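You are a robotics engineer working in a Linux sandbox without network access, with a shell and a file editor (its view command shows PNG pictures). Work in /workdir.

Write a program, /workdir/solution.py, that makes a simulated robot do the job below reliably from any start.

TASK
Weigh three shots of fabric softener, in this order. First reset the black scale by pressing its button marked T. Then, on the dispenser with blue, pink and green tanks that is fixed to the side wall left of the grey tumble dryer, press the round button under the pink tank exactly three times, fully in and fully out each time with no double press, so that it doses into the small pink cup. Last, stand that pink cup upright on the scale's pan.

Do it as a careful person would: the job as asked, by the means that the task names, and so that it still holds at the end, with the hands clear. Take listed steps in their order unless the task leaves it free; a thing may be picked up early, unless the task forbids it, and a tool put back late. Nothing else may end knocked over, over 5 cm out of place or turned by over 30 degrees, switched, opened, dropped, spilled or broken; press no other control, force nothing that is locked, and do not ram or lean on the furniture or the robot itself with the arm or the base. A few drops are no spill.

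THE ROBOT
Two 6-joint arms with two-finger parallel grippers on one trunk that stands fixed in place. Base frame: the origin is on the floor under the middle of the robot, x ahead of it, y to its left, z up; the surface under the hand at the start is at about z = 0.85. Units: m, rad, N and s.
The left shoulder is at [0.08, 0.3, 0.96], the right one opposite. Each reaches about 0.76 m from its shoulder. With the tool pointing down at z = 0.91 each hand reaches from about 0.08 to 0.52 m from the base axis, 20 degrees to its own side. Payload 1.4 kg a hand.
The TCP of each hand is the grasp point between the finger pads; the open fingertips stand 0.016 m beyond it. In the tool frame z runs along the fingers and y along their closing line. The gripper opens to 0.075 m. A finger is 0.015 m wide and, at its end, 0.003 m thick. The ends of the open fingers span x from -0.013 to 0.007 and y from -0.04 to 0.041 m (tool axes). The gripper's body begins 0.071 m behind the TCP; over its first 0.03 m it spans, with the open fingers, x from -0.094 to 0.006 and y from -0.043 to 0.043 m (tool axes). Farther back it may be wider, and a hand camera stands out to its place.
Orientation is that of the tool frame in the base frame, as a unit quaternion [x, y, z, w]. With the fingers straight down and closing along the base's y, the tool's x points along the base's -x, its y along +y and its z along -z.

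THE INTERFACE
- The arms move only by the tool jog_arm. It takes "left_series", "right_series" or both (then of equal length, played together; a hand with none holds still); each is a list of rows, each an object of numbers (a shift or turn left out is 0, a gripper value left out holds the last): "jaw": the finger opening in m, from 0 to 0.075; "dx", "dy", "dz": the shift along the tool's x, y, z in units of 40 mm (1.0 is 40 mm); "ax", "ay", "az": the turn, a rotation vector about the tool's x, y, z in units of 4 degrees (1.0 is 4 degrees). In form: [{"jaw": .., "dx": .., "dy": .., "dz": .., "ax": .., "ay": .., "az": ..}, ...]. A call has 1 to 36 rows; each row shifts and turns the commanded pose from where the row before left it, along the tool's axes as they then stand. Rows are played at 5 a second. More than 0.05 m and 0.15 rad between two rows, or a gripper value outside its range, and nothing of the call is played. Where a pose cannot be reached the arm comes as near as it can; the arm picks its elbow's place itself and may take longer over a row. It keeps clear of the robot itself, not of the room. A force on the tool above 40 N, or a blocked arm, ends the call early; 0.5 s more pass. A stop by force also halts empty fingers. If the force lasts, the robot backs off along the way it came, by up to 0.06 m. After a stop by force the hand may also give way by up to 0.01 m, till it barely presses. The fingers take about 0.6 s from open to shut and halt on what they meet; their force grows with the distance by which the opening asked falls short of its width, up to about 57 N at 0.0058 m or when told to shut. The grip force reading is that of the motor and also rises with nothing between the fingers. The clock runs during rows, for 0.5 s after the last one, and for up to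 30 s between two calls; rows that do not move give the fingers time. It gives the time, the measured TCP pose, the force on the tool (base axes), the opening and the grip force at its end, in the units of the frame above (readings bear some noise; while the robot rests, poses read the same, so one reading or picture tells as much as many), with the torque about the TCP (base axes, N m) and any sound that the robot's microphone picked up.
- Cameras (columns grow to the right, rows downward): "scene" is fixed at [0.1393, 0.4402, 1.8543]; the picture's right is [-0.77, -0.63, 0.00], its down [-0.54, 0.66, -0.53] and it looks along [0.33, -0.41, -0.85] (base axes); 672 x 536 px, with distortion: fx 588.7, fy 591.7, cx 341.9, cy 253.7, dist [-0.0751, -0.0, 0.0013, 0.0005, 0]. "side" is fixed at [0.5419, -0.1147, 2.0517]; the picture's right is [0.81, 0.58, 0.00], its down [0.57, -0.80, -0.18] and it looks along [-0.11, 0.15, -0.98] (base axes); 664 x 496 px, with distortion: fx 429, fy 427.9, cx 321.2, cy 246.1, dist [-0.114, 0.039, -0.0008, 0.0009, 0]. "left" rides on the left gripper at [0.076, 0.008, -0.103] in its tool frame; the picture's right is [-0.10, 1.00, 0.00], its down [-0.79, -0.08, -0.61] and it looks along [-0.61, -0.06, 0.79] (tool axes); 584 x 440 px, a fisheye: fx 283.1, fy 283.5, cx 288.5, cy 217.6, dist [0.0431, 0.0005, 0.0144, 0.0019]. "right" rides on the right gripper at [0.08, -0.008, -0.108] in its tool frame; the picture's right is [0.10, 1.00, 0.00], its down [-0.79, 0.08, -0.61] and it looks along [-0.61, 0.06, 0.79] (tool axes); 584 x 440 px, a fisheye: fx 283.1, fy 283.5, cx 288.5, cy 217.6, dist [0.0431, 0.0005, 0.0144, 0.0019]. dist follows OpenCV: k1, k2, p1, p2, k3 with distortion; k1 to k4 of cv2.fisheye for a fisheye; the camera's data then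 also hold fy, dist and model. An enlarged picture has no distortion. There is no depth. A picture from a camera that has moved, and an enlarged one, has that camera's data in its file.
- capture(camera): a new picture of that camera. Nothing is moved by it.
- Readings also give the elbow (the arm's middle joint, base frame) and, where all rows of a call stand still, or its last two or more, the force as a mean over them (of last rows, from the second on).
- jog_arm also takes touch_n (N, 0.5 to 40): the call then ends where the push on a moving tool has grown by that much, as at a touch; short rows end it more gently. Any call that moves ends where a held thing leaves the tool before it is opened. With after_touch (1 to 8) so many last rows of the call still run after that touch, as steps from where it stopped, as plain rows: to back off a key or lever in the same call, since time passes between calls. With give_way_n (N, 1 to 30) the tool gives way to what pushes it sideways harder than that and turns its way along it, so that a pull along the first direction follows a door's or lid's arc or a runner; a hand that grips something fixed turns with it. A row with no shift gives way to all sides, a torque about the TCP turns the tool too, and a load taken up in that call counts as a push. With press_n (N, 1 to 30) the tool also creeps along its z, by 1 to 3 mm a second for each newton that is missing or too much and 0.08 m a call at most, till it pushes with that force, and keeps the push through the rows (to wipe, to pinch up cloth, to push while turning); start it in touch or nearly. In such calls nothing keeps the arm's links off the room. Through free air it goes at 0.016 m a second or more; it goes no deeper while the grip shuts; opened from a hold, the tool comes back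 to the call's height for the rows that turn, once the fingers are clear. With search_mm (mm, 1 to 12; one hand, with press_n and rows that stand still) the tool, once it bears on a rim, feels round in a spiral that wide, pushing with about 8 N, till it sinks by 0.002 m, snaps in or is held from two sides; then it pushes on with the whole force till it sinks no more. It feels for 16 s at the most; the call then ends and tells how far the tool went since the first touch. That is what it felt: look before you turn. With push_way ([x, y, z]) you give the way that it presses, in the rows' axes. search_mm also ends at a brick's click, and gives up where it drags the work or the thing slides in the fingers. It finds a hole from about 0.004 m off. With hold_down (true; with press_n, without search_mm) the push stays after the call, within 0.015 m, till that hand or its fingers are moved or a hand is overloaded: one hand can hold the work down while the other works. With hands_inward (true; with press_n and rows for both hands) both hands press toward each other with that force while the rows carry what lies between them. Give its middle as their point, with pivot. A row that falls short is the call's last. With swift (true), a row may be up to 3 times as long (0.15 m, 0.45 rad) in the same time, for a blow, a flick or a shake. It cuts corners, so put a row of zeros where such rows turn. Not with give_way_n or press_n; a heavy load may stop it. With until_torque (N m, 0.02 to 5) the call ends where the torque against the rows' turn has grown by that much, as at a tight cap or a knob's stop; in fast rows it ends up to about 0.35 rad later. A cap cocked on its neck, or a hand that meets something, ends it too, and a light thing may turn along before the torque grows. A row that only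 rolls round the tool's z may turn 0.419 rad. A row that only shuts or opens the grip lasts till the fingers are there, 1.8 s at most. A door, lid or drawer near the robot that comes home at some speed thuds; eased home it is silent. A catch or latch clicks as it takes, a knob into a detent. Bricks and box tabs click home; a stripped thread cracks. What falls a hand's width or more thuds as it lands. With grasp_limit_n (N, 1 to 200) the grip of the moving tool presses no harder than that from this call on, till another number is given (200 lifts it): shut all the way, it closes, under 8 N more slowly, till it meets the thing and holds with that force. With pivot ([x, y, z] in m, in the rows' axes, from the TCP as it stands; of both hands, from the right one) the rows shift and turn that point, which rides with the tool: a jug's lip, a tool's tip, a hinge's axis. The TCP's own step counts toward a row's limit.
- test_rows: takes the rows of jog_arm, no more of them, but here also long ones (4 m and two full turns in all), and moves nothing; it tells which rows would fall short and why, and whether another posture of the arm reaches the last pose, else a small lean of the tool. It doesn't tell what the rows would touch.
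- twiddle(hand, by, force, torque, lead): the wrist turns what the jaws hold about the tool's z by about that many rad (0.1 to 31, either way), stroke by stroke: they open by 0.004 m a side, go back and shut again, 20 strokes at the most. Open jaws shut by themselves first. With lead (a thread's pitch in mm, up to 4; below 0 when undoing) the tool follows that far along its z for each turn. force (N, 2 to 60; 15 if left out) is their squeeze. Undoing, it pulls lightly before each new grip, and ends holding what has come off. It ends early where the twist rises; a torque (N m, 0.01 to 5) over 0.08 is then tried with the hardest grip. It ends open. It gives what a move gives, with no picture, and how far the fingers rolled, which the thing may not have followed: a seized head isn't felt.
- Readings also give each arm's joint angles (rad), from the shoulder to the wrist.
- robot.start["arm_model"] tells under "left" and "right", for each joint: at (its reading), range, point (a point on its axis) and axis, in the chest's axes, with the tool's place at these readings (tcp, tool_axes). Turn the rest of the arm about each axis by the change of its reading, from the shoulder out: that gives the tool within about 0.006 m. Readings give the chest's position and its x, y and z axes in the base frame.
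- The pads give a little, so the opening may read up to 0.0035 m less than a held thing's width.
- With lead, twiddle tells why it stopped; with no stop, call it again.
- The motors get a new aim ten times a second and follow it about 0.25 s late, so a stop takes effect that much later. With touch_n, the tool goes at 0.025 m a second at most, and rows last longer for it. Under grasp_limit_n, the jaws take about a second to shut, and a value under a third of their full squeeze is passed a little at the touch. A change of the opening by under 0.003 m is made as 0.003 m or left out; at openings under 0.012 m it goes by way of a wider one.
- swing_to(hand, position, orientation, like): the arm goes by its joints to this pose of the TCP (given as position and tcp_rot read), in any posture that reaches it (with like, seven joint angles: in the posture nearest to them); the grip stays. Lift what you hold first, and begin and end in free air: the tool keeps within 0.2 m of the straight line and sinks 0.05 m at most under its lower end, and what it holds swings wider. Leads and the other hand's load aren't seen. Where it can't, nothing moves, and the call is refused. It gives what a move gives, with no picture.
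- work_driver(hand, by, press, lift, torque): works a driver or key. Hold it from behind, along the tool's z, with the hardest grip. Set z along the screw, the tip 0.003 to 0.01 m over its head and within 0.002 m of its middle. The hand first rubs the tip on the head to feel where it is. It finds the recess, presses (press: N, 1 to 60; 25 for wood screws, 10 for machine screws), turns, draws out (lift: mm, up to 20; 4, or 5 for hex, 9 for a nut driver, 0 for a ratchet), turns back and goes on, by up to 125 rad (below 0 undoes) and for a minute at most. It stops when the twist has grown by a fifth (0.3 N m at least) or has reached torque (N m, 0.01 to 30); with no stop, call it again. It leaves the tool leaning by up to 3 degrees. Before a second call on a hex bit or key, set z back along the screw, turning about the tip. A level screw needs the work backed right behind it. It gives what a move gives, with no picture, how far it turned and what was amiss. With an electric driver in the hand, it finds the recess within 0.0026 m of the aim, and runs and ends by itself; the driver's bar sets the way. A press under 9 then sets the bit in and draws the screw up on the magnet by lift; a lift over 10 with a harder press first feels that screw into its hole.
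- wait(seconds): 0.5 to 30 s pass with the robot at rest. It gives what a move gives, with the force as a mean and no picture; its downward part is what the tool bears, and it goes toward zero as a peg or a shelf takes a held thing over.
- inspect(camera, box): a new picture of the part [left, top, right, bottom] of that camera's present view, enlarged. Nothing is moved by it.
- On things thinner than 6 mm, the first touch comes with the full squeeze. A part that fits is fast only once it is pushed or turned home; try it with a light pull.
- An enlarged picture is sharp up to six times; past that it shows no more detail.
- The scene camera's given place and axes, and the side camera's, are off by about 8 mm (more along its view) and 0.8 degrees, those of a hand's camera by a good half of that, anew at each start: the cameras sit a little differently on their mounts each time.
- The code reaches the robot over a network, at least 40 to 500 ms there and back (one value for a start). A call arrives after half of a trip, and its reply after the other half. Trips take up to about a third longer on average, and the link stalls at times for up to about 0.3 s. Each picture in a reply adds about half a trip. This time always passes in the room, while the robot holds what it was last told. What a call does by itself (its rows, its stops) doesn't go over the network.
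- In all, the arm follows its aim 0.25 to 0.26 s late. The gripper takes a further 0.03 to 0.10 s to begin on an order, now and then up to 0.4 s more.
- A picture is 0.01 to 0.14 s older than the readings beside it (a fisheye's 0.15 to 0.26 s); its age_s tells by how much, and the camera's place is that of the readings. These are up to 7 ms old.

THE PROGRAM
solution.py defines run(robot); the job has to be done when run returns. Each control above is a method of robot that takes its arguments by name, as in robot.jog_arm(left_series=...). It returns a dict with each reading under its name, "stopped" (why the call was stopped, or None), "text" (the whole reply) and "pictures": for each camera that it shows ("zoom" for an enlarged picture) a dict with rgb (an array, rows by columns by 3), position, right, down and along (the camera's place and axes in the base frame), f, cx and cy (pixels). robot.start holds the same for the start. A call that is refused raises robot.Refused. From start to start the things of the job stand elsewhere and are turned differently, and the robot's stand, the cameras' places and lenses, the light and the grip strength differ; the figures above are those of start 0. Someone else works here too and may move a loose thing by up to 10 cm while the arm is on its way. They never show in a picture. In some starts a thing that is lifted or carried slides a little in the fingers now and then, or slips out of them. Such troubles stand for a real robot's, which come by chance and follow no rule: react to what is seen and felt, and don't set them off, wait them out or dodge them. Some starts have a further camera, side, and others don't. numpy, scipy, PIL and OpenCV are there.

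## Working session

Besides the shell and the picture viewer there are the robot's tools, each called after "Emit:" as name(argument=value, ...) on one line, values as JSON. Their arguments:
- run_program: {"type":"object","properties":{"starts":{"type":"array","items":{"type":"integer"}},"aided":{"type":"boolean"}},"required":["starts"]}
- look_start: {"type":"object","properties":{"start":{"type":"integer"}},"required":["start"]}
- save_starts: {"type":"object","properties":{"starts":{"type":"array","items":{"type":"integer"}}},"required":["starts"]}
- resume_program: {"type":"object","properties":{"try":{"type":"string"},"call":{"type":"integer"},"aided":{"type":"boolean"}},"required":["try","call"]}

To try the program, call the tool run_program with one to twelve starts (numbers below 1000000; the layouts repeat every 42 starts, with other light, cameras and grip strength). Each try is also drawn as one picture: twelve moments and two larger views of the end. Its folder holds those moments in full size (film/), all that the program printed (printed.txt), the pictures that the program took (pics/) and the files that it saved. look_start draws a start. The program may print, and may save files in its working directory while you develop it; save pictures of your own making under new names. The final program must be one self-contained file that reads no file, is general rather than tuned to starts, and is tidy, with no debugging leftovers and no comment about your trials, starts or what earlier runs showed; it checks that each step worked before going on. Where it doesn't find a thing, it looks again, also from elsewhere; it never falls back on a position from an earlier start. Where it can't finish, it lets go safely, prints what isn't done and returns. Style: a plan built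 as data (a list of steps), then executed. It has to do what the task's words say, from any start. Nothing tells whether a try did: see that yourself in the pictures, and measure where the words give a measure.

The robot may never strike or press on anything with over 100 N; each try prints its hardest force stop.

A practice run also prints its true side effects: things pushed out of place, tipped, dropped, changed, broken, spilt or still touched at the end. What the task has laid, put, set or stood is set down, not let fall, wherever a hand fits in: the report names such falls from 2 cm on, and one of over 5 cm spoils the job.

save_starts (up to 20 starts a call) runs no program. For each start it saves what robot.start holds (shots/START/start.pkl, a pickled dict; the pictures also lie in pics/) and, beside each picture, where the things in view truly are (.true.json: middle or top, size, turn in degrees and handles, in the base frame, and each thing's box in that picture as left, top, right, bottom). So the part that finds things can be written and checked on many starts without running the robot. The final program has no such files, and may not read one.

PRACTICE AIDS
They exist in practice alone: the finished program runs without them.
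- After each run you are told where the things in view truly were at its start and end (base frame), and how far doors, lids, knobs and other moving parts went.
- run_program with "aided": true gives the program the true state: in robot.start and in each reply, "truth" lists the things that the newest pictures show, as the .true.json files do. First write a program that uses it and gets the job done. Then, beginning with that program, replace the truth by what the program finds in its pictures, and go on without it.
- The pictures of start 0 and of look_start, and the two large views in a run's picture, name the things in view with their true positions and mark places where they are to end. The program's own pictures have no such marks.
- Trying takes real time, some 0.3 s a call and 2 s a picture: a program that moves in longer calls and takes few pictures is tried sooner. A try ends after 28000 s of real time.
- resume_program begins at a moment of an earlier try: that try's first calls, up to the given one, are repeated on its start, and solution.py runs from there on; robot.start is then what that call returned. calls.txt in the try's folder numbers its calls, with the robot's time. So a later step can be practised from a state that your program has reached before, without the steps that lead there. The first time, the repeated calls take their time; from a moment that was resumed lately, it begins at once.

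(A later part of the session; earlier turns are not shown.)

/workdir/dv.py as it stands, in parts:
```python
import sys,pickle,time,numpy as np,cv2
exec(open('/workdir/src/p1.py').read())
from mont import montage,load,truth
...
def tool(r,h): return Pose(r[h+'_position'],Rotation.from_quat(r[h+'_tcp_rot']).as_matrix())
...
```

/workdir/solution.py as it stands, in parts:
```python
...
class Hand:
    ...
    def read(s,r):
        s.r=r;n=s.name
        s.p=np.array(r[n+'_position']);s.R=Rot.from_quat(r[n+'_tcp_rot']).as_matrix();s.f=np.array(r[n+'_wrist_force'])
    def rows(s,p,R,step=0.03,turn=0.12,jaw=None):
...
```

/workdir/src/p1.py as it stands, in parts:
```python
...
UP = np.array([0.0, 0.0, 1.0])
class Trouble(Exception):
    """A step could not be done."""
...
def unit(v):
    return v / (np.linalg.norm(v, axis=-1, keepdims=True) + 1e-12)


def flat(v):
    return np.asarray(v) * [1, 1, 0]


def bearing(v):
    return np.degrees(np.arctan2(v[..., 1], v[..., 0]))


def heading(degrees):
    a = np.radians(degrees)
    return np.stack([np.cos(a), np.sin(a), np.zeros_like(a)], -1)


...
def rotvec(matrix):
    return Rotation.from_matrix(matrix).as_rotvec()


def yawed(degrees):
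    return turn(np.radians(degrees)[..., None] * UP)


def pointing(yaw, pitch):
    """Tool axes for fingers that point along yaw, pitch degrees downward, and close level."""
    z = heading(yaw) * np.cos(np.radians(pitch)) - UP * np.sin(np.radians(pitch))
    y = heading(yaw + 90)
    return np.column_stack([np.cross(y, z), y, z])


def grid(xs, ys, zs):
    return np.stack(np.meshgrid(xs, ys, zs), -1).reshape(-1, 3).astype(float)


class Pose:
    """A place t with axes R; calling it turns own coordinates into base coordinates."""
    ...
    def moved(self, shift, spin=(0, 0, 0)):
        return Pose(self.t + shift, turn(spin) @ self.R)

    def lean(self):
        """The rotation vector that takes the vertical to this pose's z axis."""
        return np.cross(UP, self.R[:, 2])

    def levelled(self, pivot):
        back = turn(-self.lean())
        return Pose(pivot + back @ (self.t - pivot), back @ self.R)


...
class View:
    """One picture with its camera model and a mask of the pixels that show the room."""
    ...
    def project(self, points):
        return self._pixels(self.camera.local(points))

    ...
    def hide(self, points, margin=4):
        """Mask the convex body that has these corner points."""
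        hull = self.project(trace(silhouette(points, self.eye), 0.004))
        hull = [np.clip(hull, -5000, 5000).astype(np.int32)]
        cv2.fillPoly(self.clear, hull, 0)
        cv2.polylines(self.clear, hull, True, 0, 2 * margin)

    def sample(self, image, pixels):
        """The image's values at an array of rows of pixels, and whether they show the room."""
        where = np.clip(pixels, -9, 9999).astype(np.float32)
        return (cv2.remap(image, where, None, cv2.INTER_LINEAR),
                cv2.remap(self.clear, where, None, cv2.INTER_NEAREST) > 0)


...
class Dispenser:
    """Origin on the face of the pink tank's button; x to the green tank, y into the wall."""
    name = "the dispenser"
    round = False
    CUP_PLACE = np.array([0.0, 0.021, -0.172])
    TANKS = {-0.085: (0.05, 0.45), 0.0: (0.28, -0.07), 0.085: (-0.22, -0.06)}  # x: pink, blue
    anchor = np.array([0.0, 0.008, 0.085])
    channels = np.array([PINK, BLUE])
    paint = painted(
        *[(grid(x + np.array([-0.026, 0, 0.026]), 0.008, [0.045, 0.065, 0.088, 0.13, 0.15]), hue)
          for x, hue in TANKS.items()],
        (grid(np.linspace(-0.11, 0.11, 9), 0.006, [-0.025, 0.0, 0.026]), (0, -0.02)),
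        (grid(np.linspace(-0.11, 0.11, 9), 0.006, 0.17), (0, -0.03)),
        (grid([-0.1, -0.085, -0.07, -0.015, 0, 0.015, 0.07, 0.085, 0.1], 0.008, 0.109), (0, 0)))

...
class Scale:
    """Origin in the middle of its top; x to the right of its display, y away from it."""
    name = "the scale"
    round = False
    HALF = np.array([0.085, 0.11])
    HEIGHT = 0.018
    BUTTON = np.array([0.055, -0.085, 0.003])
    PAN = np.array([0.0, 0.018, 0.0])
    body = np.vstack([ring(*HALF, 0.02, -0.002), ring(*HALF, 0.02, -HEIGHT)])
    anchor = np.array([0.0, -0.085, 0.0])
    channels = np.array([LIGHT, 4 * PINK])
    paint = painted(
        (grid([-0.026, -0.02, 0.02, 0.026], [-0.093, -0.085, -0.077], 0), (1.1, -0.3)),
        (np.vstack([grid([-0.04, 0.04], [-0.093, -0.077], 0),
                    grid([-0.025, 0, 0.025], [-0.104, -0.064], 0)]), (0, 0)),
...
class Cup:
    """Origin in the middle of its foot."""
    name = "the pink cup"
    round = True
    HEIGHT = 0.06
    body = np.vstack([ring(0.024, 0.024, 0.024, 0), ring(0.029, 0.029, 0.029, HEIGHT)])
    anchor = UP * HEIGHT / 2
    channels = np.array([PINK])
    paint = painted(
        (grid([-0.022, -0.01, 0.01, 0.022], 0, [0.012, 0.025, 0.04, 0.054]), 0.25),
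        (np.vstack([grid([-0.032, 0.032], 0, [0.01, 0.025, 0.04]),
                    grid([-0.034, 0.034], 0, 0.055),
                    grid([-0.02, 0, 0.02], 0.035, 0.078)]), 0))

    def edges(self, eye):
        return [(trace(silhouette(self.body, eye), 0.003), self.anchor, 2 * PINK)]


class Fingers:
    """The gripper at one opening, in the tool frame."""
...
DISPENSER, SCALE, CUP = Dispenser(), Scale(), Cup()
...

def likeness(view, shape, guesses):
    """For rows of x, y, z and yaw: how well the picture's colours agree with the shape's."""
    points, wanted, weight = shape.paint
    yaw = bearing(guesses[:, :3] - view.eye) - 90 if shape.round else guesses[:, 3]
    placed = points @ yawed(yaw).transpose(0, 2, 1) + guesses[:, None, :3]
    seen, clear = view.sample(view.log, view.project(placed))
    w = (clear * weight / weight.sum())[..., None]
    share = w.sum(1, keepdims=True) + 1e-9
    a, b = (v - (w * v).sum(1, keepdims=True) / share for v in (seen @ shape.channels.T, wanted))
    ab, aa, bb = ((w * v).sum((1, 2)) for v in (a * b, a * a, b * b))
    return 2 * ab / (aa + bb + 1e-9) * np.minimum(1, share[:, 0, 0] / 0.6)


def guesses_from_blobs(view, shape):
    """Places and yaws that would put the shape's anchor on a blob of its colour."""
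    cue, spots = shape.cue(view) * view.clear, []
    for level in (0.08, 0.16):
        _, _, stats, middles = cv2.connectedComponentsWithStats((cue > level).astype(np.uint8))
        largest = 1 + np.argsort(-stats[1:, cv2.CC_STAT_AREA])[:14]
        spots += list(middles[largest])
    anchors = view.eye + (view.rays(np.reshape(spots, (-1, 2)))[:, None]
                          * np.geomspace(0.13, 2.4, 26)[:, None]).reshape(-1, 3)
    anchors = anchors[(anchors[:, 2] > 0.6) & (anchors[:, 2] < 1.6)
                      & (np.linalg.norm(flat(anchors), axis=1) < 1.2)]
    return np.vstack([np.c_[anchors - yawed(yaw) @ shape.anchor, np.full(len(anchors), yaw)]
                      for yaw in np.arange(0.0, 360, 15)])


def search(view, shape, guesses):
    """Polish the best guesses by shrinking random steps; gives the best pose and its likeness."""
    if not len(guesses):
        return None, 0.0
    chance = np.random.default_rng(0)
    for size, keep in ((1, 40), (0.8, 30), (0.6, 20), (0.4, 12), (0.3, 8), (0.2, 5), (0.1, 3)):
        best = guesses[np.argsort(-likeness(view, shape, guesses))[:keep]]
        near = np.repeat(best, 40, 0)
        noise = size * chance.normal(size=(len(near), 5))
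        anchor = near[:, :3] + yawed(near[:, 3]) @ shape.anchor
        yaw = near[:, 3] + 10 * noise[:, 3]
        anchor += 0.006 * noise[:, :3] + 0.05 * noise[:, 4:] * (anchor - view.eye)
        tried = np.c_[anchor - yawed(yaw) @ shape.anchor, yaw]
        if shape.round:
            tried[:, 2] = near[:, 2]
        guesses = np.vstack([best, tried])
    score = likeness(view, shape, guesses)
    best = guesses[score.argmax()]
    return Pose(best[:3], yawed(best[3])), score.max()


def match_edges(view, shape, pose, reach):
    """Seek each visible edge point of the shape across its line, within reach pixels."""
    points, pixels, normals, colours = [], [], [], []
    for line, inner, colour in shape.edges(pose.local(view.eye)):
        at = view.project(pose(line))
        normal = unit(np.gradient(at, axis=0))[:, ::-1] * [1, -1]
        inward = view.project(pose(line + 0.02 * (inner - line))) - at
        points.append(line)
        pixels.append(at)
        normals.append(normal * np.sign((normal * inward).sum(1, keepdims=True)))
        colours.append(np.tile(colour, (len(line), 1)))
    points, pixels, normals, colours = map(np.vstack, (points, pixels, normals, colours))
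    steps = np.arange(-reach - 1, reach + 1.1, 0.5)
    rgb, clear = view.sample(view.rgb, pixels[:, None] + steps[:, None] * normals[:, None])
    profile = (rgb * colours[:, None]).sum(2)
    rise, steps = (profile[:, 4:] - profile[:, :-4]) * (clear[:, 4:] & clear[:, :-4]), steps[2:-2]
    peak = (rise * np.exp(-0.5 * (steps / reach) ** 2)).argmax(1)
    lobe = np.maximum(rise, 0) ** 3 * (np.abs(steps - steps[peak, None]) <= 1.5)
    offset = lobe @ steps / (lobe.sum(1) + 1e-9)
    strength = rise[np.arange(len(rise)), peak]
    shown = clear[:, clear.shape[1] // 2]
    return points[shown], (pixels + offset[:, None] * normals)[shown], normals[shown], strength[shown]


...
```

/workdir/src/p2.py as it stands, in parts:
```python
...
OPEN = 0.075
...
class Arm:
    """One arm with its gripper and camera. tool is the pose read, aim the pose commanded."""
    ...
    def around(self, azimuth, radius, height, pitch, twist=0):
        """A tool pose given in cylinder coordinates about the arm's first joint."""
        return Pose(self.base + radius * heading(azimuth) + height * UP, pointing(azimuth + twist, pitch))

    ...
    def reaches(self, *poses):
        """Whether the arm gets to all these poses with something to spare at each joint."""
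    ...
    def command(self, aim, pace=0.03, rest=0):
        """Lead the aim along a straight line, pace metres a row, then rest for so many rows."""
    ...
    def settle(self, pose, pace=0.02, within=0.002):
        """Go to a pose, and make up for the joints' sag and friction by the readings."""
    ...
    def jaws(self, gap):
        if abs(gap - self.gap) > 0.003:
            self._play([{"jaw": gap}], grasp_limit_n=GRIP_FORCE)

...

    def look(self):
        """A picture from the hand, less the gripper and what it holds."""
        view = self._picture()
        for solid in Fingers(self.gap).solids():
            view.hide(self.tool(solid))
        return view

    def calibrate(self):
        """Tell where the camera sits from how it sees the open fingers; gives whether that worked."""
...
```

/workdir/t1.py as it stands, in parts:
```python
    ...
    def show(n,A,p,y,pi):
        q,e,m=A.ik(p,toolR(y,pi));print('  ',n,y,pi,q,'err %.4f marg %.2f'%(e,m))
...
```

```bash
cd /workdir; python3 - <<'EOF'
s=open('/workdir/src/p1.py').read()
a=s.index('def likeness(');b=s.index('def guesses_from_blobs')
s=s[:a]+'''def likeness(view, shape, places, axes):
    """For each of these poses, how well the picture's colours agree with the shape's (1 at best)."""
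    points, wanted, weight = shape.paint
    if shape.round:
        axes = yawed(bearing(places - view.eye) - 90)
    seen, clear = view.sample(view.log, view.project(points @ axes.transpose(0, 2, 1) + places[:, None]))
    w = (clear * weight / weight.sum())[..., None]
    share = w.sum(1, keepdims=True) + 1e-9
    a, b = (v - (w * v).sum(1, keepdims=True) / share for v in (seen @ shape.channels.T, wanted))
    ab, aa, bb = ((w * v).sum((1, 2)) for v in (a * b, a * a, b * b))
    return 2 * ab / (aa + bb + 1e-9) * np.minimum(1, share[:, 0, 0] / 0.5)


def guesses_around(pose, shape):
    """Rows of x, y, z and yaw that cover where the shape may have been moved to from this pose."""
    span = np.arange(-shape.roam, shape.roam + 1e-6, 0.006 if shape.round else 0.012)
    places = pose.t + grid(span, span, 0)
    yaws = bearing(pose.R[:, 0]) + np.array([0] if shape.round else [-30, -15, 0, 15, 30])
    return np.vstack([np.c_[places, np.full(len(places), yaw)] for yaw in yaws])


'''+s[b:]
a=s.index('def search(');b=s.index('def match_edges')
s=s[:a]+'''def search(view, shape, guesses):
    """The pose with the best likeness, found from the guesses by shrinking random steps."""
    def ranked(rows):
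        return rows[np.argsort(-likeness(view, shape, rows[:, :3], yawed(rows[:, 3])))]

    chance = np.random.default_rng(0)
    for size, keep in ((1, 40), (0.8, 30), (0.6, 20), (0.4, 12), (0.3, 8), (0.2, 5), (0.1, 3)):
        best = ranked(guesses)[:keep]
        near = np.repeat(best, 40, 0)
        noise = size * chance.normal(size=(len(near), 5))
        anchor = near[:, :3] + yawed(near[:, 3]) @ shape.anchor
        anchor += 0.006 * noise[:, :3] + 0.05 * noise[:, 4:] * (anchor - view.eye)
        yaw = near[:, 3] + 10 * noise[:, 3]
        tried = np.c_[anchor - yawed(yaw) @ shape.anchor, yaw]
        if shape.round:
            tried[:, 2] = near[:, 2]
        guesses = np.vstack([best, tried])
    best = ranked(guesses)[0]
    return Pose(best[:3], yawed(best[3]))


'''+s[b:]
s+='''

def locate(view, shape, expected=()):
    """The shape's pose as the picture shows it, or None. It is sought around the expected poses,
    or anywhere if there are none."""
    guesses = [guesses_around(pose, shape) for pose in expected] or [guesses_from_blobs(view, shape)]
    best, best_mark = None, 0.0
    for start in list(expected) + [search(view, shape, rows) for rows in guesses if len(rows)]:
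        pose, agree = fit(view, shape, start, shape.slack)
        like = likeness(view, shape, pose.t[None], pose.R[None])[0]
        if agree > 0.4 and like > 0.5 and agree + like > best_mark:
            best, best_mark = pose, agree + like
    return best


def top_view(view, scale, xs, ys):
    """Colours of the plane that the scale stands on, at these points of the scale's frame."""
    points = scale(np.stack([xs, ys, np.full(xs.shape, -Scale.HEIGHT)], -1))
    log, clear = view.sample(view.log, view.project(points))
    return log, clear & ((np.abs(xs) > Scale.HALF[0] + 0.025) | (np.abs(ys) > Scale.HALF[1] + 0.02))


def front_edge(view, scale):
    """The front edge of the top that the scale stands on, as a pose in the scale's frame:
    origin on the edge, x along it to the right, y inward. None if no edge shows."""
    along, out = np.meshgrid(np.arange(-0.04, 0.3, 0.005), np.arange(0.1, 0.34, 0.002))
    marks, yaws = [], np.arange(-40, 40.1, 1.5)
    for yaw in yaws:
        xs, ys, _ = np.moveaxis(along[..., None] * heading(yaw) - out[..., None] * heading(yaw + 90), -1, 0)
        log, clear = top_view(view, scale, xs, ys)
        both = clear[4:] & clear[:-4]
        step = np.minimum(np.linalg.norm(log[4:] - log[:-4], axis=2), 0.6)
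        marks.append((step * both).sum(1) / np.maximum(both.sum(1), 20))
    marks = np.array(marks)
    if marks.max() < 0.3:
        return None
    best = marks.max(1).argmax()
    nearest = np.argmax(marks[best] > 0.5 * marks.max())
    return Pose(-out[nearest + 3, 0] * heading(yaws[best] + 90) - Scale.HEIGHT * UP, yawed(yaws[best]))
'''
s=s.replace('''    name = "the dispenser"
    round = False
''','''    name = "the dispenser"
    round = False
    roam = 0.024
    slack = [0.03, 0.03, 0.03, 0.05, 0.05, 0.15]
''').replace('''    name = "the scale"
    round = False
''','''    name = "the scale"
    round = False
    roam = 0.12
    slack = [0.03, 0.03, 0.02, 0.05, 0.05, 0.15]
''').replace('''    name = "the pink cup"
    round = True
''','''    name = "the pink cup"
    round = True
    roam = 0.12
    slack = [0.02, 0.02, 0.008, 0.04, 0.04, 0.001]
''')
open('/workdir/src/p1.py','w').write(s)
EOF
cat > src/p3.py <<'EOF'


# ---------------------------------------------------------------- the job

GRIP_HEIGHT = 0.038  # of the grasp point over the cup's foot
HOVER = 0.025        # of the cup's foot over a surface that it is carried across


def upright(place):
    return Pose(place, np.eye(3))


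def holding(point, place, axes):
    """The tool pose with these axes that brings a point of the tool frame to a place."""
    return Pose(place - axes @ point, axes)


def first_reached(arm, routes, what):
    for route in routes:
        if arm.reaches(*route):
            return route
    raise Trouble(f"the {arm.side} arm does not reach {what}")


class Job:
    def __init__(self, robot):
        self.robot = robot
        self.left, self.right = Arm(robot, "left"), Arm(robot, "right")
        self.at = {}        # where each shape was seen last
        self.edge = None    # the dryer's front edge
        self.spot = None    # where the cup changes hands

    # ---- looking

    def see(self, arm, shape, view=None):
        """Look from the hand and note the shape's pose; gives the pose as the picture has it, or None."""
        view = view or arm.look()
        if shape is CUP:
            self.hide_tray(view)
        pose = locate(view, shape, [self.at[shape]] if shape in self.at else [])
        if pose is not None:
            self.at[shape] = (upright(pose(CUP.anchor) - CUP.anchor) if shape is CUP
                              else pose.levelled(arm.tool.t))
        return pose

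    def hide_tray(self, view):
        dispenser = self.at[DISPENSER]
        if dispenser.local(view.eye)[2] < Dispenser.CUP_PLACE[2] and self.over_tray(self.at[CUP].t):
            view.hide(dispenser(Dispenser.TRAY), 8)

    def over_tray(self, point):
        x, y, _ = self.at[DISPENSER].local(point)
        return abs(x) < Dispenser.TRAY[:, 0].max() and y > Dispenser.TRAY[:, 1].min()

    def see_from_afar(self, shape):
        for camera in sorted({"scene", "side"} & set(self.robot.start["pictures"])):
            view = View(self.robot.capture(camera=camera)["pictures"][camera])
            pose = locate(view, shape, [self.at[shape]] if shape in self.at else [])
            if pose is not None:
                self.at[shape] = pose.levelled(pose.t)
                return True
        return False

    def seek(self, arm, shape, lookouts):
        """Look from each of these poses in turn, and then through the fixed cameras."""
        for pose in filter(arm.reaches, lookouts):
            arm.go(pose)
            if self.see(arm, shape):
                return
        if not self.see_from_afar(shape):
            raise Trouble(shape.name + " is not to be seen")

    def close_in(self, arm, shape, route):
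        """Go through the poses that route gives for the shape's place, looking at each. Where the
        shape is gone or has been moved, back out and begin anew."""
        for _ in range(4):
            passed = []
            while len(passed) < len(poses := route(self.at[shape])):
                before = self.at[shape]
                arm.settle(poses[len(passed)], within=0.002 if passed else 0.01)
                passed.append(poses[len(passed)])
                seen = self.see(arm, shape)
                if not seen or np.linalg.norm(self.at[shape].t - before.t) > (0.015 if passed[1:] else 0.03):
                    break
            else:
                return
            for pose in passed[-2::-1]:
                arm.go(pose, 0.02)
            if not seen:
                first = passed[0]
                self.seek(arm, shape, [first.moved(0.05 * UP + first.R @ [0, aside, -back]) for aside, back in
                                       ((0, 0.06), (0.05, 0.1), (-0.05, 0.1))])
        raise Trouble(shape.name + " does not show where it is expected")

    def survey(self, arm, shape, lookouts):
        """Leave the start pose inward and upward, calibrate the camera and find the shape."""
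        azimuth = arm.azimuth(arm.tool.t)
        arm.go(Pose(arm.base + 0.19 * heading(azimuth) + (arm.tool.t[2] + 0.04) * UP, arm.tool.R))
        lookouts = [arm.around(*place) for place in lookouts]
        for pose in lookouts:
            arm.go(pose)
            if arm.calibrate():
                break
        arm.jaws(0)
        self.seek(arm, shape, lookouts)

    # ---- buttons

    @staticmethod
    def push(arm, button, way, beyond, most):
        """Push the shut fingertips on a button till it clicks, then home, and let it out again.
        The aim goes no more than most past the tool. Gives whether the button clicked."""
        start, clicked = arm.aim, False
        while not clicked and (arm.aim.t - arm.tool.t) @ way < most:
            to_go = button - arm.tool(Fingers.TIP)
            if to_go @ way < -0.025:
                break
            aside = (to_go - (to_go @ way) * way) * (to_go @ way > 0.006)
            clicked = arm.command(arm.aim.moved(0.004 * way + 0.5 * aside))
        if clicked:
            arm.command(arm.aim.moved(beyond * way), 0.004, rest=1)
        arm.go(start.moved(-0.01 * way), 0.01)
        return clicked

    def tare(self):
        arm = self.right

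        def route(scale):
            button = scale(Scale.BUTTON)
            yaw = arm.azimuth(button)
            return first_reached(arm, ([holding(Fingers.TIP, button + shift, pointing(yaw, pitch))
                                        for shift in (0.1 * UP - 0.03 * heading(yaw), 0.025 * UP, 0.01 * heading(yaw))]
                                       for pitch in (68, 62, 56, 50, 44)), "the T button")[:2]

        for _ in range(3):
            self.close_in(arm, SCALE, route)
            if self.push(arm, self.at[SCALE](Scale.BUTTON), -UP, 0.007, 0.028):
                arm.go(route(self.at[SCALE])[0])
                return
        raise Trouble("the T button does not click")

    def button_route(self, dispenser):
        way = dispenser.R[:, 1]
        return first_reached(self.left, (
            [holding(Fingers.TIP, dispenser.t + depth * way + height * UP, pointing(bearing(way) - skew, pitch))
             for depth, height, pitch in ((-0.11, 0.07, 15), (-0.025, 0, 5), (0.03, 0, 5))]
            for skew in (5, 12, 20, 28)), "the dispenser's button")[:2]

    def face_dispenser(self):
        self.close_in(self.left, DISPENSER, lambda dispenser: self.button_route(dispenser)[:1])

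    def cup_under_spout(self):
        """Look from where both the cup and the dispenser show."""
        arm = self.left
        self.at.setdefault(CUP, upright(self.at[DISPENSER](Dispenser.CUP_PLACE)))
        self.close_in(arm, CUP, lambda cup: self.tray_route(cup)[:1])
        return np.linalg.norm(self.at[DISPENSER].local(self.at[CUP].t)[:2] - Dispenser.CUP_PLACE[:2]) < 0.014

    def dose(self):
        arm = self.left
        for _ in range(3):
            if self.cup_under_spout():
                break
            self.put_cup_under_spout()
        else:
            raise Trouble("the cup does not stand under the pink tank")
        arm.jaws(0)
        self.close_in(arm, DISPENSER, lambda dispenser: self.button_route(dispenser)[1:])
        dispenser = self.at[DISPENSER]
        if not self.push(arm, dispenser.t, dispenser.R[:, 1], 0.012, 0.04):
            raise Trouble("the dispenser's button does not click")

    # ---- the cup

    @staticmethod
    def grasp_route(cup, yaw, pitch):
        """A pose to look from, one just short of the cup, and the one to grip it in."""
        point, axes = cup.t + GRIP_HEIGHT * UP, pointing(yaw, pitch)
        lookout = Pose(point - 0.1 * axes[:, 2] + 0.06 * UP, pointing(yaw, pitch + 15))
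        return [lookout, Pose(point - 0.065 * axes[:, 2], axes), Pose(point, axes)]

    def tray_route(self, cup):
        inward = bearing(self.at[DISPENSER].R[:, 1])
        return first_reached(self.left, (self.grasp_route(cup, inward - skew, 6) for skew in (8, 15, 22)),
                             "the cup on the tray")

    def dryer_route(self, cup):
        arm, pan = self.right, self.at[SCALE](Scale.PAN)
        for pitch in (42, 38, 34):
            if arm.reaches(Pose(pan + 0.06 * UP, pointing(arm.azimuth(pan), pitch))):
                break
        return self.grasp_route(cup, arm.azimuth(cup.t), pitch)

    def pick_up(self, arm, route, lift):
        for _ in range(3):
            arm.jaws(OPEN)
            self.close_in(arm, CUP, route)
            lookout, short, grip = route(self.at[CUP])
            if np.linalg.norm(grip.t - arm.tool.t) > 0.003:
                arm.settle(grip)
            arm.jaws(0)
            if 0.045 < arm.gap < 0.066:
                arm.held = Pose(-GRIP_HEIGHT * UP @ arm.tool.R, arm.tool.R.T)
                arm.settle(Pose(arm.tool.t + lift * UP, grip.R), 0.01, within=0.004)
                return
            arm.jaws(OPEN)
            arm.go(short, 0.015)
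        raise Trouble("the fingers do not close on the cup")

    @staticmethod
    def check_hold(arm):
        """See how the cup sits in the fingers now."""
        pose, agree = fit(arm.look(with_cup=True), CUP, Pose(arm.tool(arm.held.t), arm.tool.R @ arm.held.R),
                          [0.008, 0.008, 0.008, 0.1, 0.1, 0.001], level=False)
        if agree > 0.5:
            arm.held = Pose(arm.tool.local(pose.t), arm.tool.R.T @ pose.R)

    def set_down(self, arm, place):
        """Lower the cup till the surface bears it, let go and draw the fingers back."""
        heights = [arm.tool.t[2]]
        while True:
            to_go = place - arm.tool(arm.held.t)
            arm.command(arm.aim.moved(-0.004 * UP + 0.5 * flat(to_go) * (to_go[2] < -0.012)))
            heights.append(arm.tool.t[2])
            if heights[-3:][0] - heights[-1] < 0.002 and arm.tool.t[2] - arm.aim.t[2] > 0.012:
                break
            if to_go[2] > 0.03:
                arm.go(arm.aim.moved(0.07 * UP))
                raise Trouble("nothing bears the cup")
        self.at[CUP], arm.held = upright(arm.tool(arm.held.t)), None
        arm.command(arm.aim.moved(0.006 * UP))
        self.let_go(arm)

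    @staticmethod
    def let_go(arm):
        arm.jaws(OPEN)
        arm.go(arm.aim.moved(-0.08 * arm.aim.R[:, 2] + 0.01 * UP), 0.015)

    def put_cup_under_spout(self):
        arm = self.left
        self.pick_up(arm, self.tray_route, 0.012)
        place = self.at[DISPENSER](Dispenser.CUP_PLACE)
        arm.settle(holding(arm.held.t, place + 0.012 * UP, self.tray_route(upright(place))[-1].R), 0.01)
        self.set_down(arm, place)

    def spot_route(self, spot):
        """The left hand's way to a spot on the dryer; its low camera stays before the edge."""
        yaw = self.left.azimuth(spot)
        return [Pose(spot + (GRIP_HEIGHT + height) * UP + ahead * heading(yaw), pointing(yaw, 6))
                for ahead, height in ((-0.12, 0.06), (0, HOVER), (0.012, 0))]

    def choose_spot(self):
        """Find a bare spot near the dryer's front edge that both hands reach."""
        arm = self.right
        for radius, height, pitch in ((0.33, 1.08, 68), (0.27, 1.12, 60), (0.38, 1.05, 72)):
            arm.go(arm.around(arm.azimuth(self.at[SCALE].t), radius, height, pitch))
            view = arm.look()
            seen = self.see(arm, SCALE, view)
            edge = seen and front_edge(view, seen)
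            if not edge:
                continue
            scale = self.at[SCALE]
            for along in (0.21, 0.19, 0.17, 0.23, 0.15, 0.25, 0.27, -0.15, -0.17):
                local = edge([along, 0.058, 0])
                xs, ys, _ = np.moveaxis(local + grid(*[np.linspace(-0.035, 0.035, 9)] * 2, 0)[None], -1, 0)
                log, clear = top_view(view, seen, xs, ys)
                if (clear.all() and np.ptp(log[0], axis=0).max() < 0.5
                        and self.left.reaches(*self.spot_route(scale(local)))):
                    self.spot = scale(local)
                    arm.go(arm.around(self.left.azimuth(self.spot), 0.28, 1.12, 45))
                    return
        raise Trouble("no bare spot for the cup shows on the dryer")

    def cup_to_dryer(self):
        arm = self.left
        self.pick_up(arm, self.tray_route, 0.012)
        arm.go(arm.aim.moved(-0.12 * unit(flat(arm.aim.R[:, 2]))), 0.015)
        before, over, _ = self.spot_route(self.spot)
        arm.go(before, 0.025)
        self.check_hold(arm)
        arm.settle(holding(arm.held.t, self.spot + HOVER * UP, over.R), within=0.004)
        self.set_down(arm, self.spot)
        arm.go(before)
        arm.go(arm.around(-20, 0.28, 1.08, 30))

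    def pan_route(self, scale):
        arm = self.right
        pitch = np.degrees(np.arcsin(-arm.aim.R[2, 2]))
        yaw = arm.azimuth(scale(Scale.PAN))
        return first_reached(arm, (
            [holding(arm.held.t, scale(Scale.PAN) + (ahead - short) * heading(yaw) + height * UP, pointing(yaw, pitch))
             for ahead, height in ((-0.05, 0.05), (0, HOVER), (0.008, HOVER))]
            for short in (0, 0.012, 0.024, 0.036)), "the pan")[:2]

    def cup_to_pan(self):
        arm = self.right
        self.pick_up(arm, self.dryer_route, Scale.HEIGHT + HOVER)
        self.close_in(arm, SCALE, self.pan_route)
        self.check_hold(arm)
        over = self.pan_route(self.at[SCALE])[-1]
        arm.settle(over, within=0.004)
        self.set_down(arm, over(arm.held.t) - HOVER * UP)

    def cup_on_pan(self):
        arm = self.right
        self.close_in(arm, CUP, lambda cup: self.dryer_route(cup)[:1])
        self.seek(arm, SCALE, [arm.aim])
        off = self.at[SCALE].local(self.at[CUP].t) - Scale.PAN
        if not np.all(np.abs(off) < [0.046, 0.044, 0.012]):
            raise Trouble("the cup does not stand on the pan")

    def hands_clear(self):
        arm = self.right
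        arm.go(arm.around(arm.azimuth(arm.tool.t), 0.3, 1.1, 50))


PLAN = [
    ("find the scale", partial(lambda job: job.survey(job.right, SCALE, [(0, 0.3, 1.1, 42), (-20, 0.25, 1.18, 35), (20, 0.3, 1.08, 55)]))),
    ("reset the scale", Job.tare),
    ("find the dispenser", lambda job: job.survey(job.left, DISPENSER, [(-12, 0.25, 1.18, 18), (-35, 0.25, 1.1, 25), (5, 0.19, 1.2, 30)])),
    ("face the dispenser", Job.face_dispenser),
    ("dose the first shot", Job.dose),
    ("dose the second shot", Job.dose),
    ("dose the third shot", Job.dose),
    ("choose a spot on the dryer", Job.choose_spot),
    ("stand the cup on the dryer", Job.cup_to_dryer),
    ("stand the cup on the pan", Job.cup_to_pan),
    ("check the cup", Job.cup_on_pan),
    ("take the hands clear", Job.hands_clear),
]


def run(robot):
    job = Job(robot)
    for number, (what, step) in enumerate(PLAN):
        try:
            step(job)
        except (Trouble, robot.Refused) as trouble:
            print(f"Stopped: {trouble}. Not done: " + "; ".join(name for name, _ in PLAN[number:]))
            return
    print("Done.")
EOF
python3 - <<'EOF'
s=open('/workdir/src/p1.py').read()
s=s.replace('''    CUP_PLACE = np.array([0.0, 0.021, -0.172])
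''','''    CUP_PLACE = np.array([0.0, 0.021, -0.172])
    TRAY = grid([-0.133, 0.133], [-0.0365, 0.082], [-0.18, -0.172])
''')
open('/workdir/src/p1.py','w').write(s)
s=open('/workdir/src/p2.py').read()
s=s.replace('''    def look(self):''','''    def look(self, with_cup=False):''').replace('''            view.hide(self.tool(solid))
''','''            view.hide(self.tool(solid))
        if self.held is not None and not with_cup:
            view.hide(self.tool(self.held(CUP.body)), 10)
''')
open('/workdir/src/p2.py','w').write(s)
EOF
cat > src/dev.py <<'EOF'


# ================= practice-only logging =================
import pickle, traceback
np.set_printoptions(precision=4, suppress=True, linewidth=200)
_LOG = {"views": [], "fits": [], "calls": []}
_S = {"truth": None, "step": "", "tool": {}, "n": 0}
_vi, _vh, _loc, _fit, _fe = View.__init__, View.hide, locate, fit, front_edge
def _init(self, picture, eye=None):
    _vi(self, picture, eye)
    self.rec = dict(picture=picture, eye=eye, hides=[], truth=_S["truth"], step=_S["step"], reply=_S.get("last"), cam=_S.get("cam"), n=_S["n"])
    self.idx = len(_LOG["views"]); _LOG["views"].append(self.rec)
def _hide(self, points, margin=4):
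    self.rec["hides"].append((points, margin)); _vh(self, points, margin)
View.__init__, View.hide = _init, _hide
_TRUE = {"the scale": ("powder scale", "centre", 0.009), "the dispenser": ("softener dispenser button", "handles", 0), "the pink cup": ("softener cup", "centre", -0.03)}
def _true(name):
    if name not in _TRUE: return None
    n, k, dz = _TRUE[name]
    for t in _S["truth"] or []:
        if t["name"] == n: return np.array(t[k], float).reshape(-1)[:3] + dz * UP
def fit(view, shape, start, slack, level=True):
    pose, agree = _fit(view, shape, start, slack, level)
    name = getattr(shape, "name", "fingers")
    like = likeness(view, shape, pose.t[None], pose.R[None])[0] if name != "fingers" else 0
    _LOG["fits"].append((view.idx, name, (start.t, start.R), slack, level, (pose.t, pose.R), agree, like))
    tr = _true(name)
    if name != "fingers": print(f"      fit v{view.idx} {name} agree {agree:.2f} like {like:.2f} t {pose.t} lean {np.degrees(pose.lean()[:2]).round(1)} yaw {bearing(pose.R[:,1]):.1f} moved {((pose.t-start.t)*1000).round(0)} err {None if tr is None else ((pose.t-tr)*1000).round(0)}")
    return pose, agree
def locate(view, shape, expected=()):
    pose = _loc(view, shape, expected)
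    _LOG.setdefault("locs", []).append((view.idx, shape.name, [(p.t, p.R) for p in expected], pose and (pose.t, pose.R)))
    if pose is None: print("      NOT FOUND", shape.name, view.idx)
    return pose
def front_edge(view, scale):
    e = _fe(view, scale)
    _LOG.setdefault("edges", []).append((view.idx, (scale.t, scale.R), e and (e.t, e.R)))
    print("      edge", e and (e.t, bearing(e.R[:, 0])))
    return e
_cal = Arm.calibrate
def _calib(self):
    m = self.mount; ok = _cal(self); print("      calib", self.side, ok, max(f[6] for f in _LOG["fits"][-9:]), ((self.mount - m) * 1000).round(1)); return ok
Arm.calibrate = _calib
_play0 = Arm._play
def _play(self, rows, **kw):
    try: return _play0(self, rows, **kw)
    finally:
        r = _S["last"]
        ex = [l for l in r["text"].split("\n") if not l.startswith(("clock", "left_", "right_", "chest", "right joints", "left joints"))]
        now = [(t["name"][:8], t["now"]) for t in r.get("truth") or [] if "button" in t["name"] and abs(t.get("now", 0)) > 0.0002]
        print(f"  {_S['n']} t{r['clock']} {self.side[0]} n{len(rows)} p {self.tool.t} lag {((self.aim.t-self.tool.t)*1000).round(1)} rot {np.degrees(rotvec(self.tool.R.T@self.aim.R)).round(1)} f {r[self.side+'_wrist_force']} gap {self.gap}", now or "", ex or "")
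Arm._play = _play
class _Robot:
    def __init__(self, robot): self._r = robot; self.start = robot.start; self.Refused = robot.Refused; _S["last"] = {k: v for k, v in robot.start.items() if k != "pictures"}
    def __getattr__(self, name):
        def call(**kw):
            r = getattr(self._r, name)(**kw); _S["n"] += 1
            if "truth" in r: _S["truth"] = r["truth"]
            if "left_position" in r: _S["last"] = r
            _S["cam"] = kw.get("camera")
            _LOG["calls"].append((name, _S["step"], kw, {k: v for k, v in r.items() if k != "pictures"}))
            return r
        return call
def _wrap(what, step):
    def go(*a, **k):
        _S["step"] = what; print("==", what)
        try: return step(*a, **k)
        except Trouble as t: print("!! trouble:", t); raise
    return go
PLAN = [(p[0], _wrap(p[0], p[1])) + tuple(p[2:]) for p in PLAN]
_run = run
def run(robot):
    try: _run(_Robot(robot))
    except Exception: traceback.print_exc(); print(traceback.format_exc())
    finally: pickle.dump(_LOG, open("dev.pkl", "wb"))
EOF
cat > build.sh <<'EOF'
#!/bin/sh
cd /workdir
if [ "$1" = final ]; then cat src/p1.py src/p2.py src/p3.py > solution.py; else cat src/p1.py src/p2.py src/p3.py src/dev.py > solution.py; fi
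python3 -c "import solution" && wc -l solution.py
EOF
chmod +x build.sh; ./build.sh; python3 --version
```

```text
990 solution.py
Python 3.13.15
```

Emit:
run_program(starts=[2], aided=true)

```text
start 2: the program ran to its end; ended at 150 s after 134 calls; force stops 0; side effects: none; picture: runs/007_start2/film.png
truly, at the start (base frame, m): powder scale tare button middle [0.544, -0.226, 0.869], slid to -0.0 (shut 0.0, open 0.002); softener dispenser button middle [0.558, 0.303, 1.172], slid to -0.0 (shut 0.0, open 0.005); softener cup middle [0.571, 0.317, 1.03], turned -135.0 degrees; powder scale pan top [0.656, -0.26, 0.868], turned -135.0 degrees; tumble dryer program dial middle [0.403, -0.255, 0.776], turned to 0.0 degrees (shut 0.0, open 315.0); tumble dryer power button middle [0.3, -0.37, 0.76], slid to -0.0 (shut 0.0, open 0.002); powder scale middle [0.643, -0.247, 0.859], turned -135.0 degrees; tumble dryer water tank middle [0.592, -0.184, 0.768], slid to 0.0 (shut 0.0, open 0.2); tumble dryer start button middle [0.225, -0.445, 0.76], slid to -0.0 (shut 0.0, open 0.002); powder cup middle [0.665, -0.467, 0.88], turned -135.0 degrees; dehumidifier button middle [0.233, 0.403, 0.563], slid to -0.0 (shut 0.0, open 0.003); detergent dispenser button middle [0.498, 0.363, 1.172], slid to -0.0 (shut 0.0, open 0.005); dehumidifier plug middle [0.331, 0.642, 0.7], turned -45.0 degrees; hand vacuum middle [0.722, -0.579, 0.926], turned -135.0 degrees; soap dispenser button middle [0.618, 0.243, 1.172], slid to -0.0 (shut 0.0, open 0.005); washing machine soap drawer middle [0.164, -0.652, 0.77], slid to 0.0 (shut 0.0, open 0.2)
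truly, at the end (base frame, m): powder scale tare button middle [0.544, -0.226, 0.869], slid to -0.0 (shut 0.0, open 0.002); softener dispenser button middle [0.558, 0.303, 1.172], slid to -0.0 (shut 0.0, open 0.005); softener cup middle [0.571, 0.317, 1.03], turned -135.0 degrees; powder scale pan top [0.656, -0.26, 0.868], turned -135.0 degrees; detergent dispenser button middle [0.498, 0.363, 1.172], slid to -0.0 (shut 0.0, open 0.005); soap dispenser button middle [0.618, 0.243, 1.172], slid to -0.0 (shut 0.0, open 0.005); laundry capsule middle [0.156, -0.693, 0.859], turned -135.0 degrees; laundry capsule middle [0.131, -0.746, 0.859], turned -115.0 degrees; washing machine soap drawer middle [0.164, -0.652, 0.77], slid to 0.0 (shut 0.0, open 0.2); laundry capsule middle [0.078, -0.771, 0.859], turned -95.0 degrees; measuring jug middle [0.24, -0.891, 0.922], turned -135.0 degrees; washing machine program dial middle [-0.028, -0.715, 0.776], turned to 0.0 degrees (shut 0.0, open 315.0)
truly, parts that move: powder scale tare button slides from 0 (shut) to 2 (open) mm: -0 at the start, -0 to 2 on the way, -0 at the end; softener dispenser button slides from 0 (shut) to 5 (open) mm: -0 at the start, -0 to 5 on the way, -0 at the end; tumble dryer program dial turns from 0 (shut) to 315 (open) degrees: 0 at the start, 0 to 0 on the way, 0 at the end; tumble dryer power button slides from 0 (shut) to 2 (open) mm: -0 at the start, -0 to -0 on the way, -0 at the end; tumble dryer water tank slides from 0 (shut) to 200 (open) mm: 0 at the start, 0 to 0 on the way, 0 at the end; tumble dryer start button slides from 0 (shut) to 2 (open) mm: -0 at the start, -0 to -0 on the way, -0 at the end; dehumidifier button slides from 0 (shut) to 3 (open) mm: -0 at the start, -0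 to -0 on the way, -0 at the end; detergent dispenser button slides from 0 (shut) to 5 (open) mm: -0 at the start, -0 to -0 on the way, -0 at the end
err [-4.  8.  2.]
  121 t137.1 l n6 p [0.4886 0.2611 1.1131] lag [ 0.1 -0.5 -2.5] rot [0.1 0.1 0.4] f [1.2, -2.2, 1.9] gap 0.075  
      fit v26 the pink cup agree 0.73 like 0.90 t [0.5669 0.3231 0.9992] lean [1.4 0.9] yaw 90.0 moved [ 0. -1. -3.] err [-4.  6. -1.]
      fit v26 the pink cup agree 0.74 like 0.90 t [0.5671 0.3233 0.9992] lean [1.4 0.9] yaw 97.9 moved [ 2.  2. -3.] err [-4.  6. -1.]
  123 t138.9 l n5 p [0.5195 0.2799 1.0468] lag [-2.5  1.9 -5.3] rot [-0.3  0.1  0.8] f [0.8, 0.7, 2.5] gap 0.075  
  124 t139.9 l n2 p [0.5162 0.2827 1.0399] lag [-1.7  1.5 -1.2] rot [ 0.  -0.2  0.2] f [1.5, -0.5, 1.4] gap 0.075  
  125 t140.8 l n2 p [0.5161 0.2827 1.0397] lag [-0.8  1.1  3.1] rot [-0.  -0.3  0.1] f [0.4, 0.3, -0.4] gap 0.075  
  126 t141.8 l n2 p [0.5166 0.2823 1.0411] lag [-0.5  1.1  6. ] rot [-0.1 -0.4 -0.2] f [-0.9, 0.1, -1.9] gap 0.075  
      fit v27 the pink cup agree 0.95 like 0.53 t [0.5694 0.3186 0.9957] lean [1.4 1. ] yaw 90.0 moved [ 2. -4. -4.] err [-2.  2. -4.]
      fit v27 the pink cup agree 0.41 like 0.62 t [0.5635 0.3135 1.0019] lean [0.9 0.9] yaw 103.6 moved [14. 12.  3.] err [-7. -3.  2.]
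  128 t143.6 l n5 p [0.5671 0.318  1.0388] lag [2.4 1.  0.8] rot [ 0.2 -0.4 -0. ] f [-4.8, 1.2, -0.1] gap 0.075  
  129 t144.6 l n2 p [0.57   0.3186 1.0346] lag [ 2.3  0.3 -0.1] rot [ 0.2 -0.3  0. ] f [-6.1, 0.9, -1.5] gap 0.075  
      fit v28 the pink cup agree 0.21 like 0.27 t [0.572  0.3151 0.9957] lean [0. 0.] yaw 90.0 moved [ 2. -3.  0.] err [ 1. -2. -4.]
      fit v28 the pink cup agree 0.00 like 0.76 t [0.5374 0.2789 0.9957] lean [0. 0.] yaw 86.3 moved [0. 0. 0.] err [-34. -38.  -4.]
      NOT FOUND the pink cup 28
  131 t146.3 l n5 p [0.5207 0.2816 1.0438] lag [-3.7  0.7  0.2] rot [-0.  -0.   0.2] f [2.8, -0.5, 0.1] gap 0.075  
  132 t147.9 l n5 p [0.4886 0.2636 1.1102] lag [ 0.  -1.7  0.8] rot [-0.   0.  -0.1] f [-2.5, 1.9, -1.7] gap 0.075  
  133 t149.5 l n5 p [0.4451 0.2264 1.1832] lag [-0.3  0.7 -0.7] rot [-0.3 -0.1  0.1] f [-1.8, 1.9, -3.7] gap 0.075  
      fit v29 the pink cup agree 1.00 like 0.91 t [0.5665 0.3253 1.0024] lean [1.4 0.5] yaw 90.0 moved [-3.  7.  7.] err [-5.  8.  2.]
      fit v29 the pink cup agree 0.97 like 0.91 t [0.5666 0.3253 1.0024] lean [1.3 0.6] yaw 97.6 moved [3. 3. 7.] err [-4.  8.  2.]
!! trouble: the pink cup does not show where it is expected
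Stopped: the pink cup does not show where it is expected. Not done: stand the cup on the dryer; stand the cup on the pan; check the cup; take the hands clear
```

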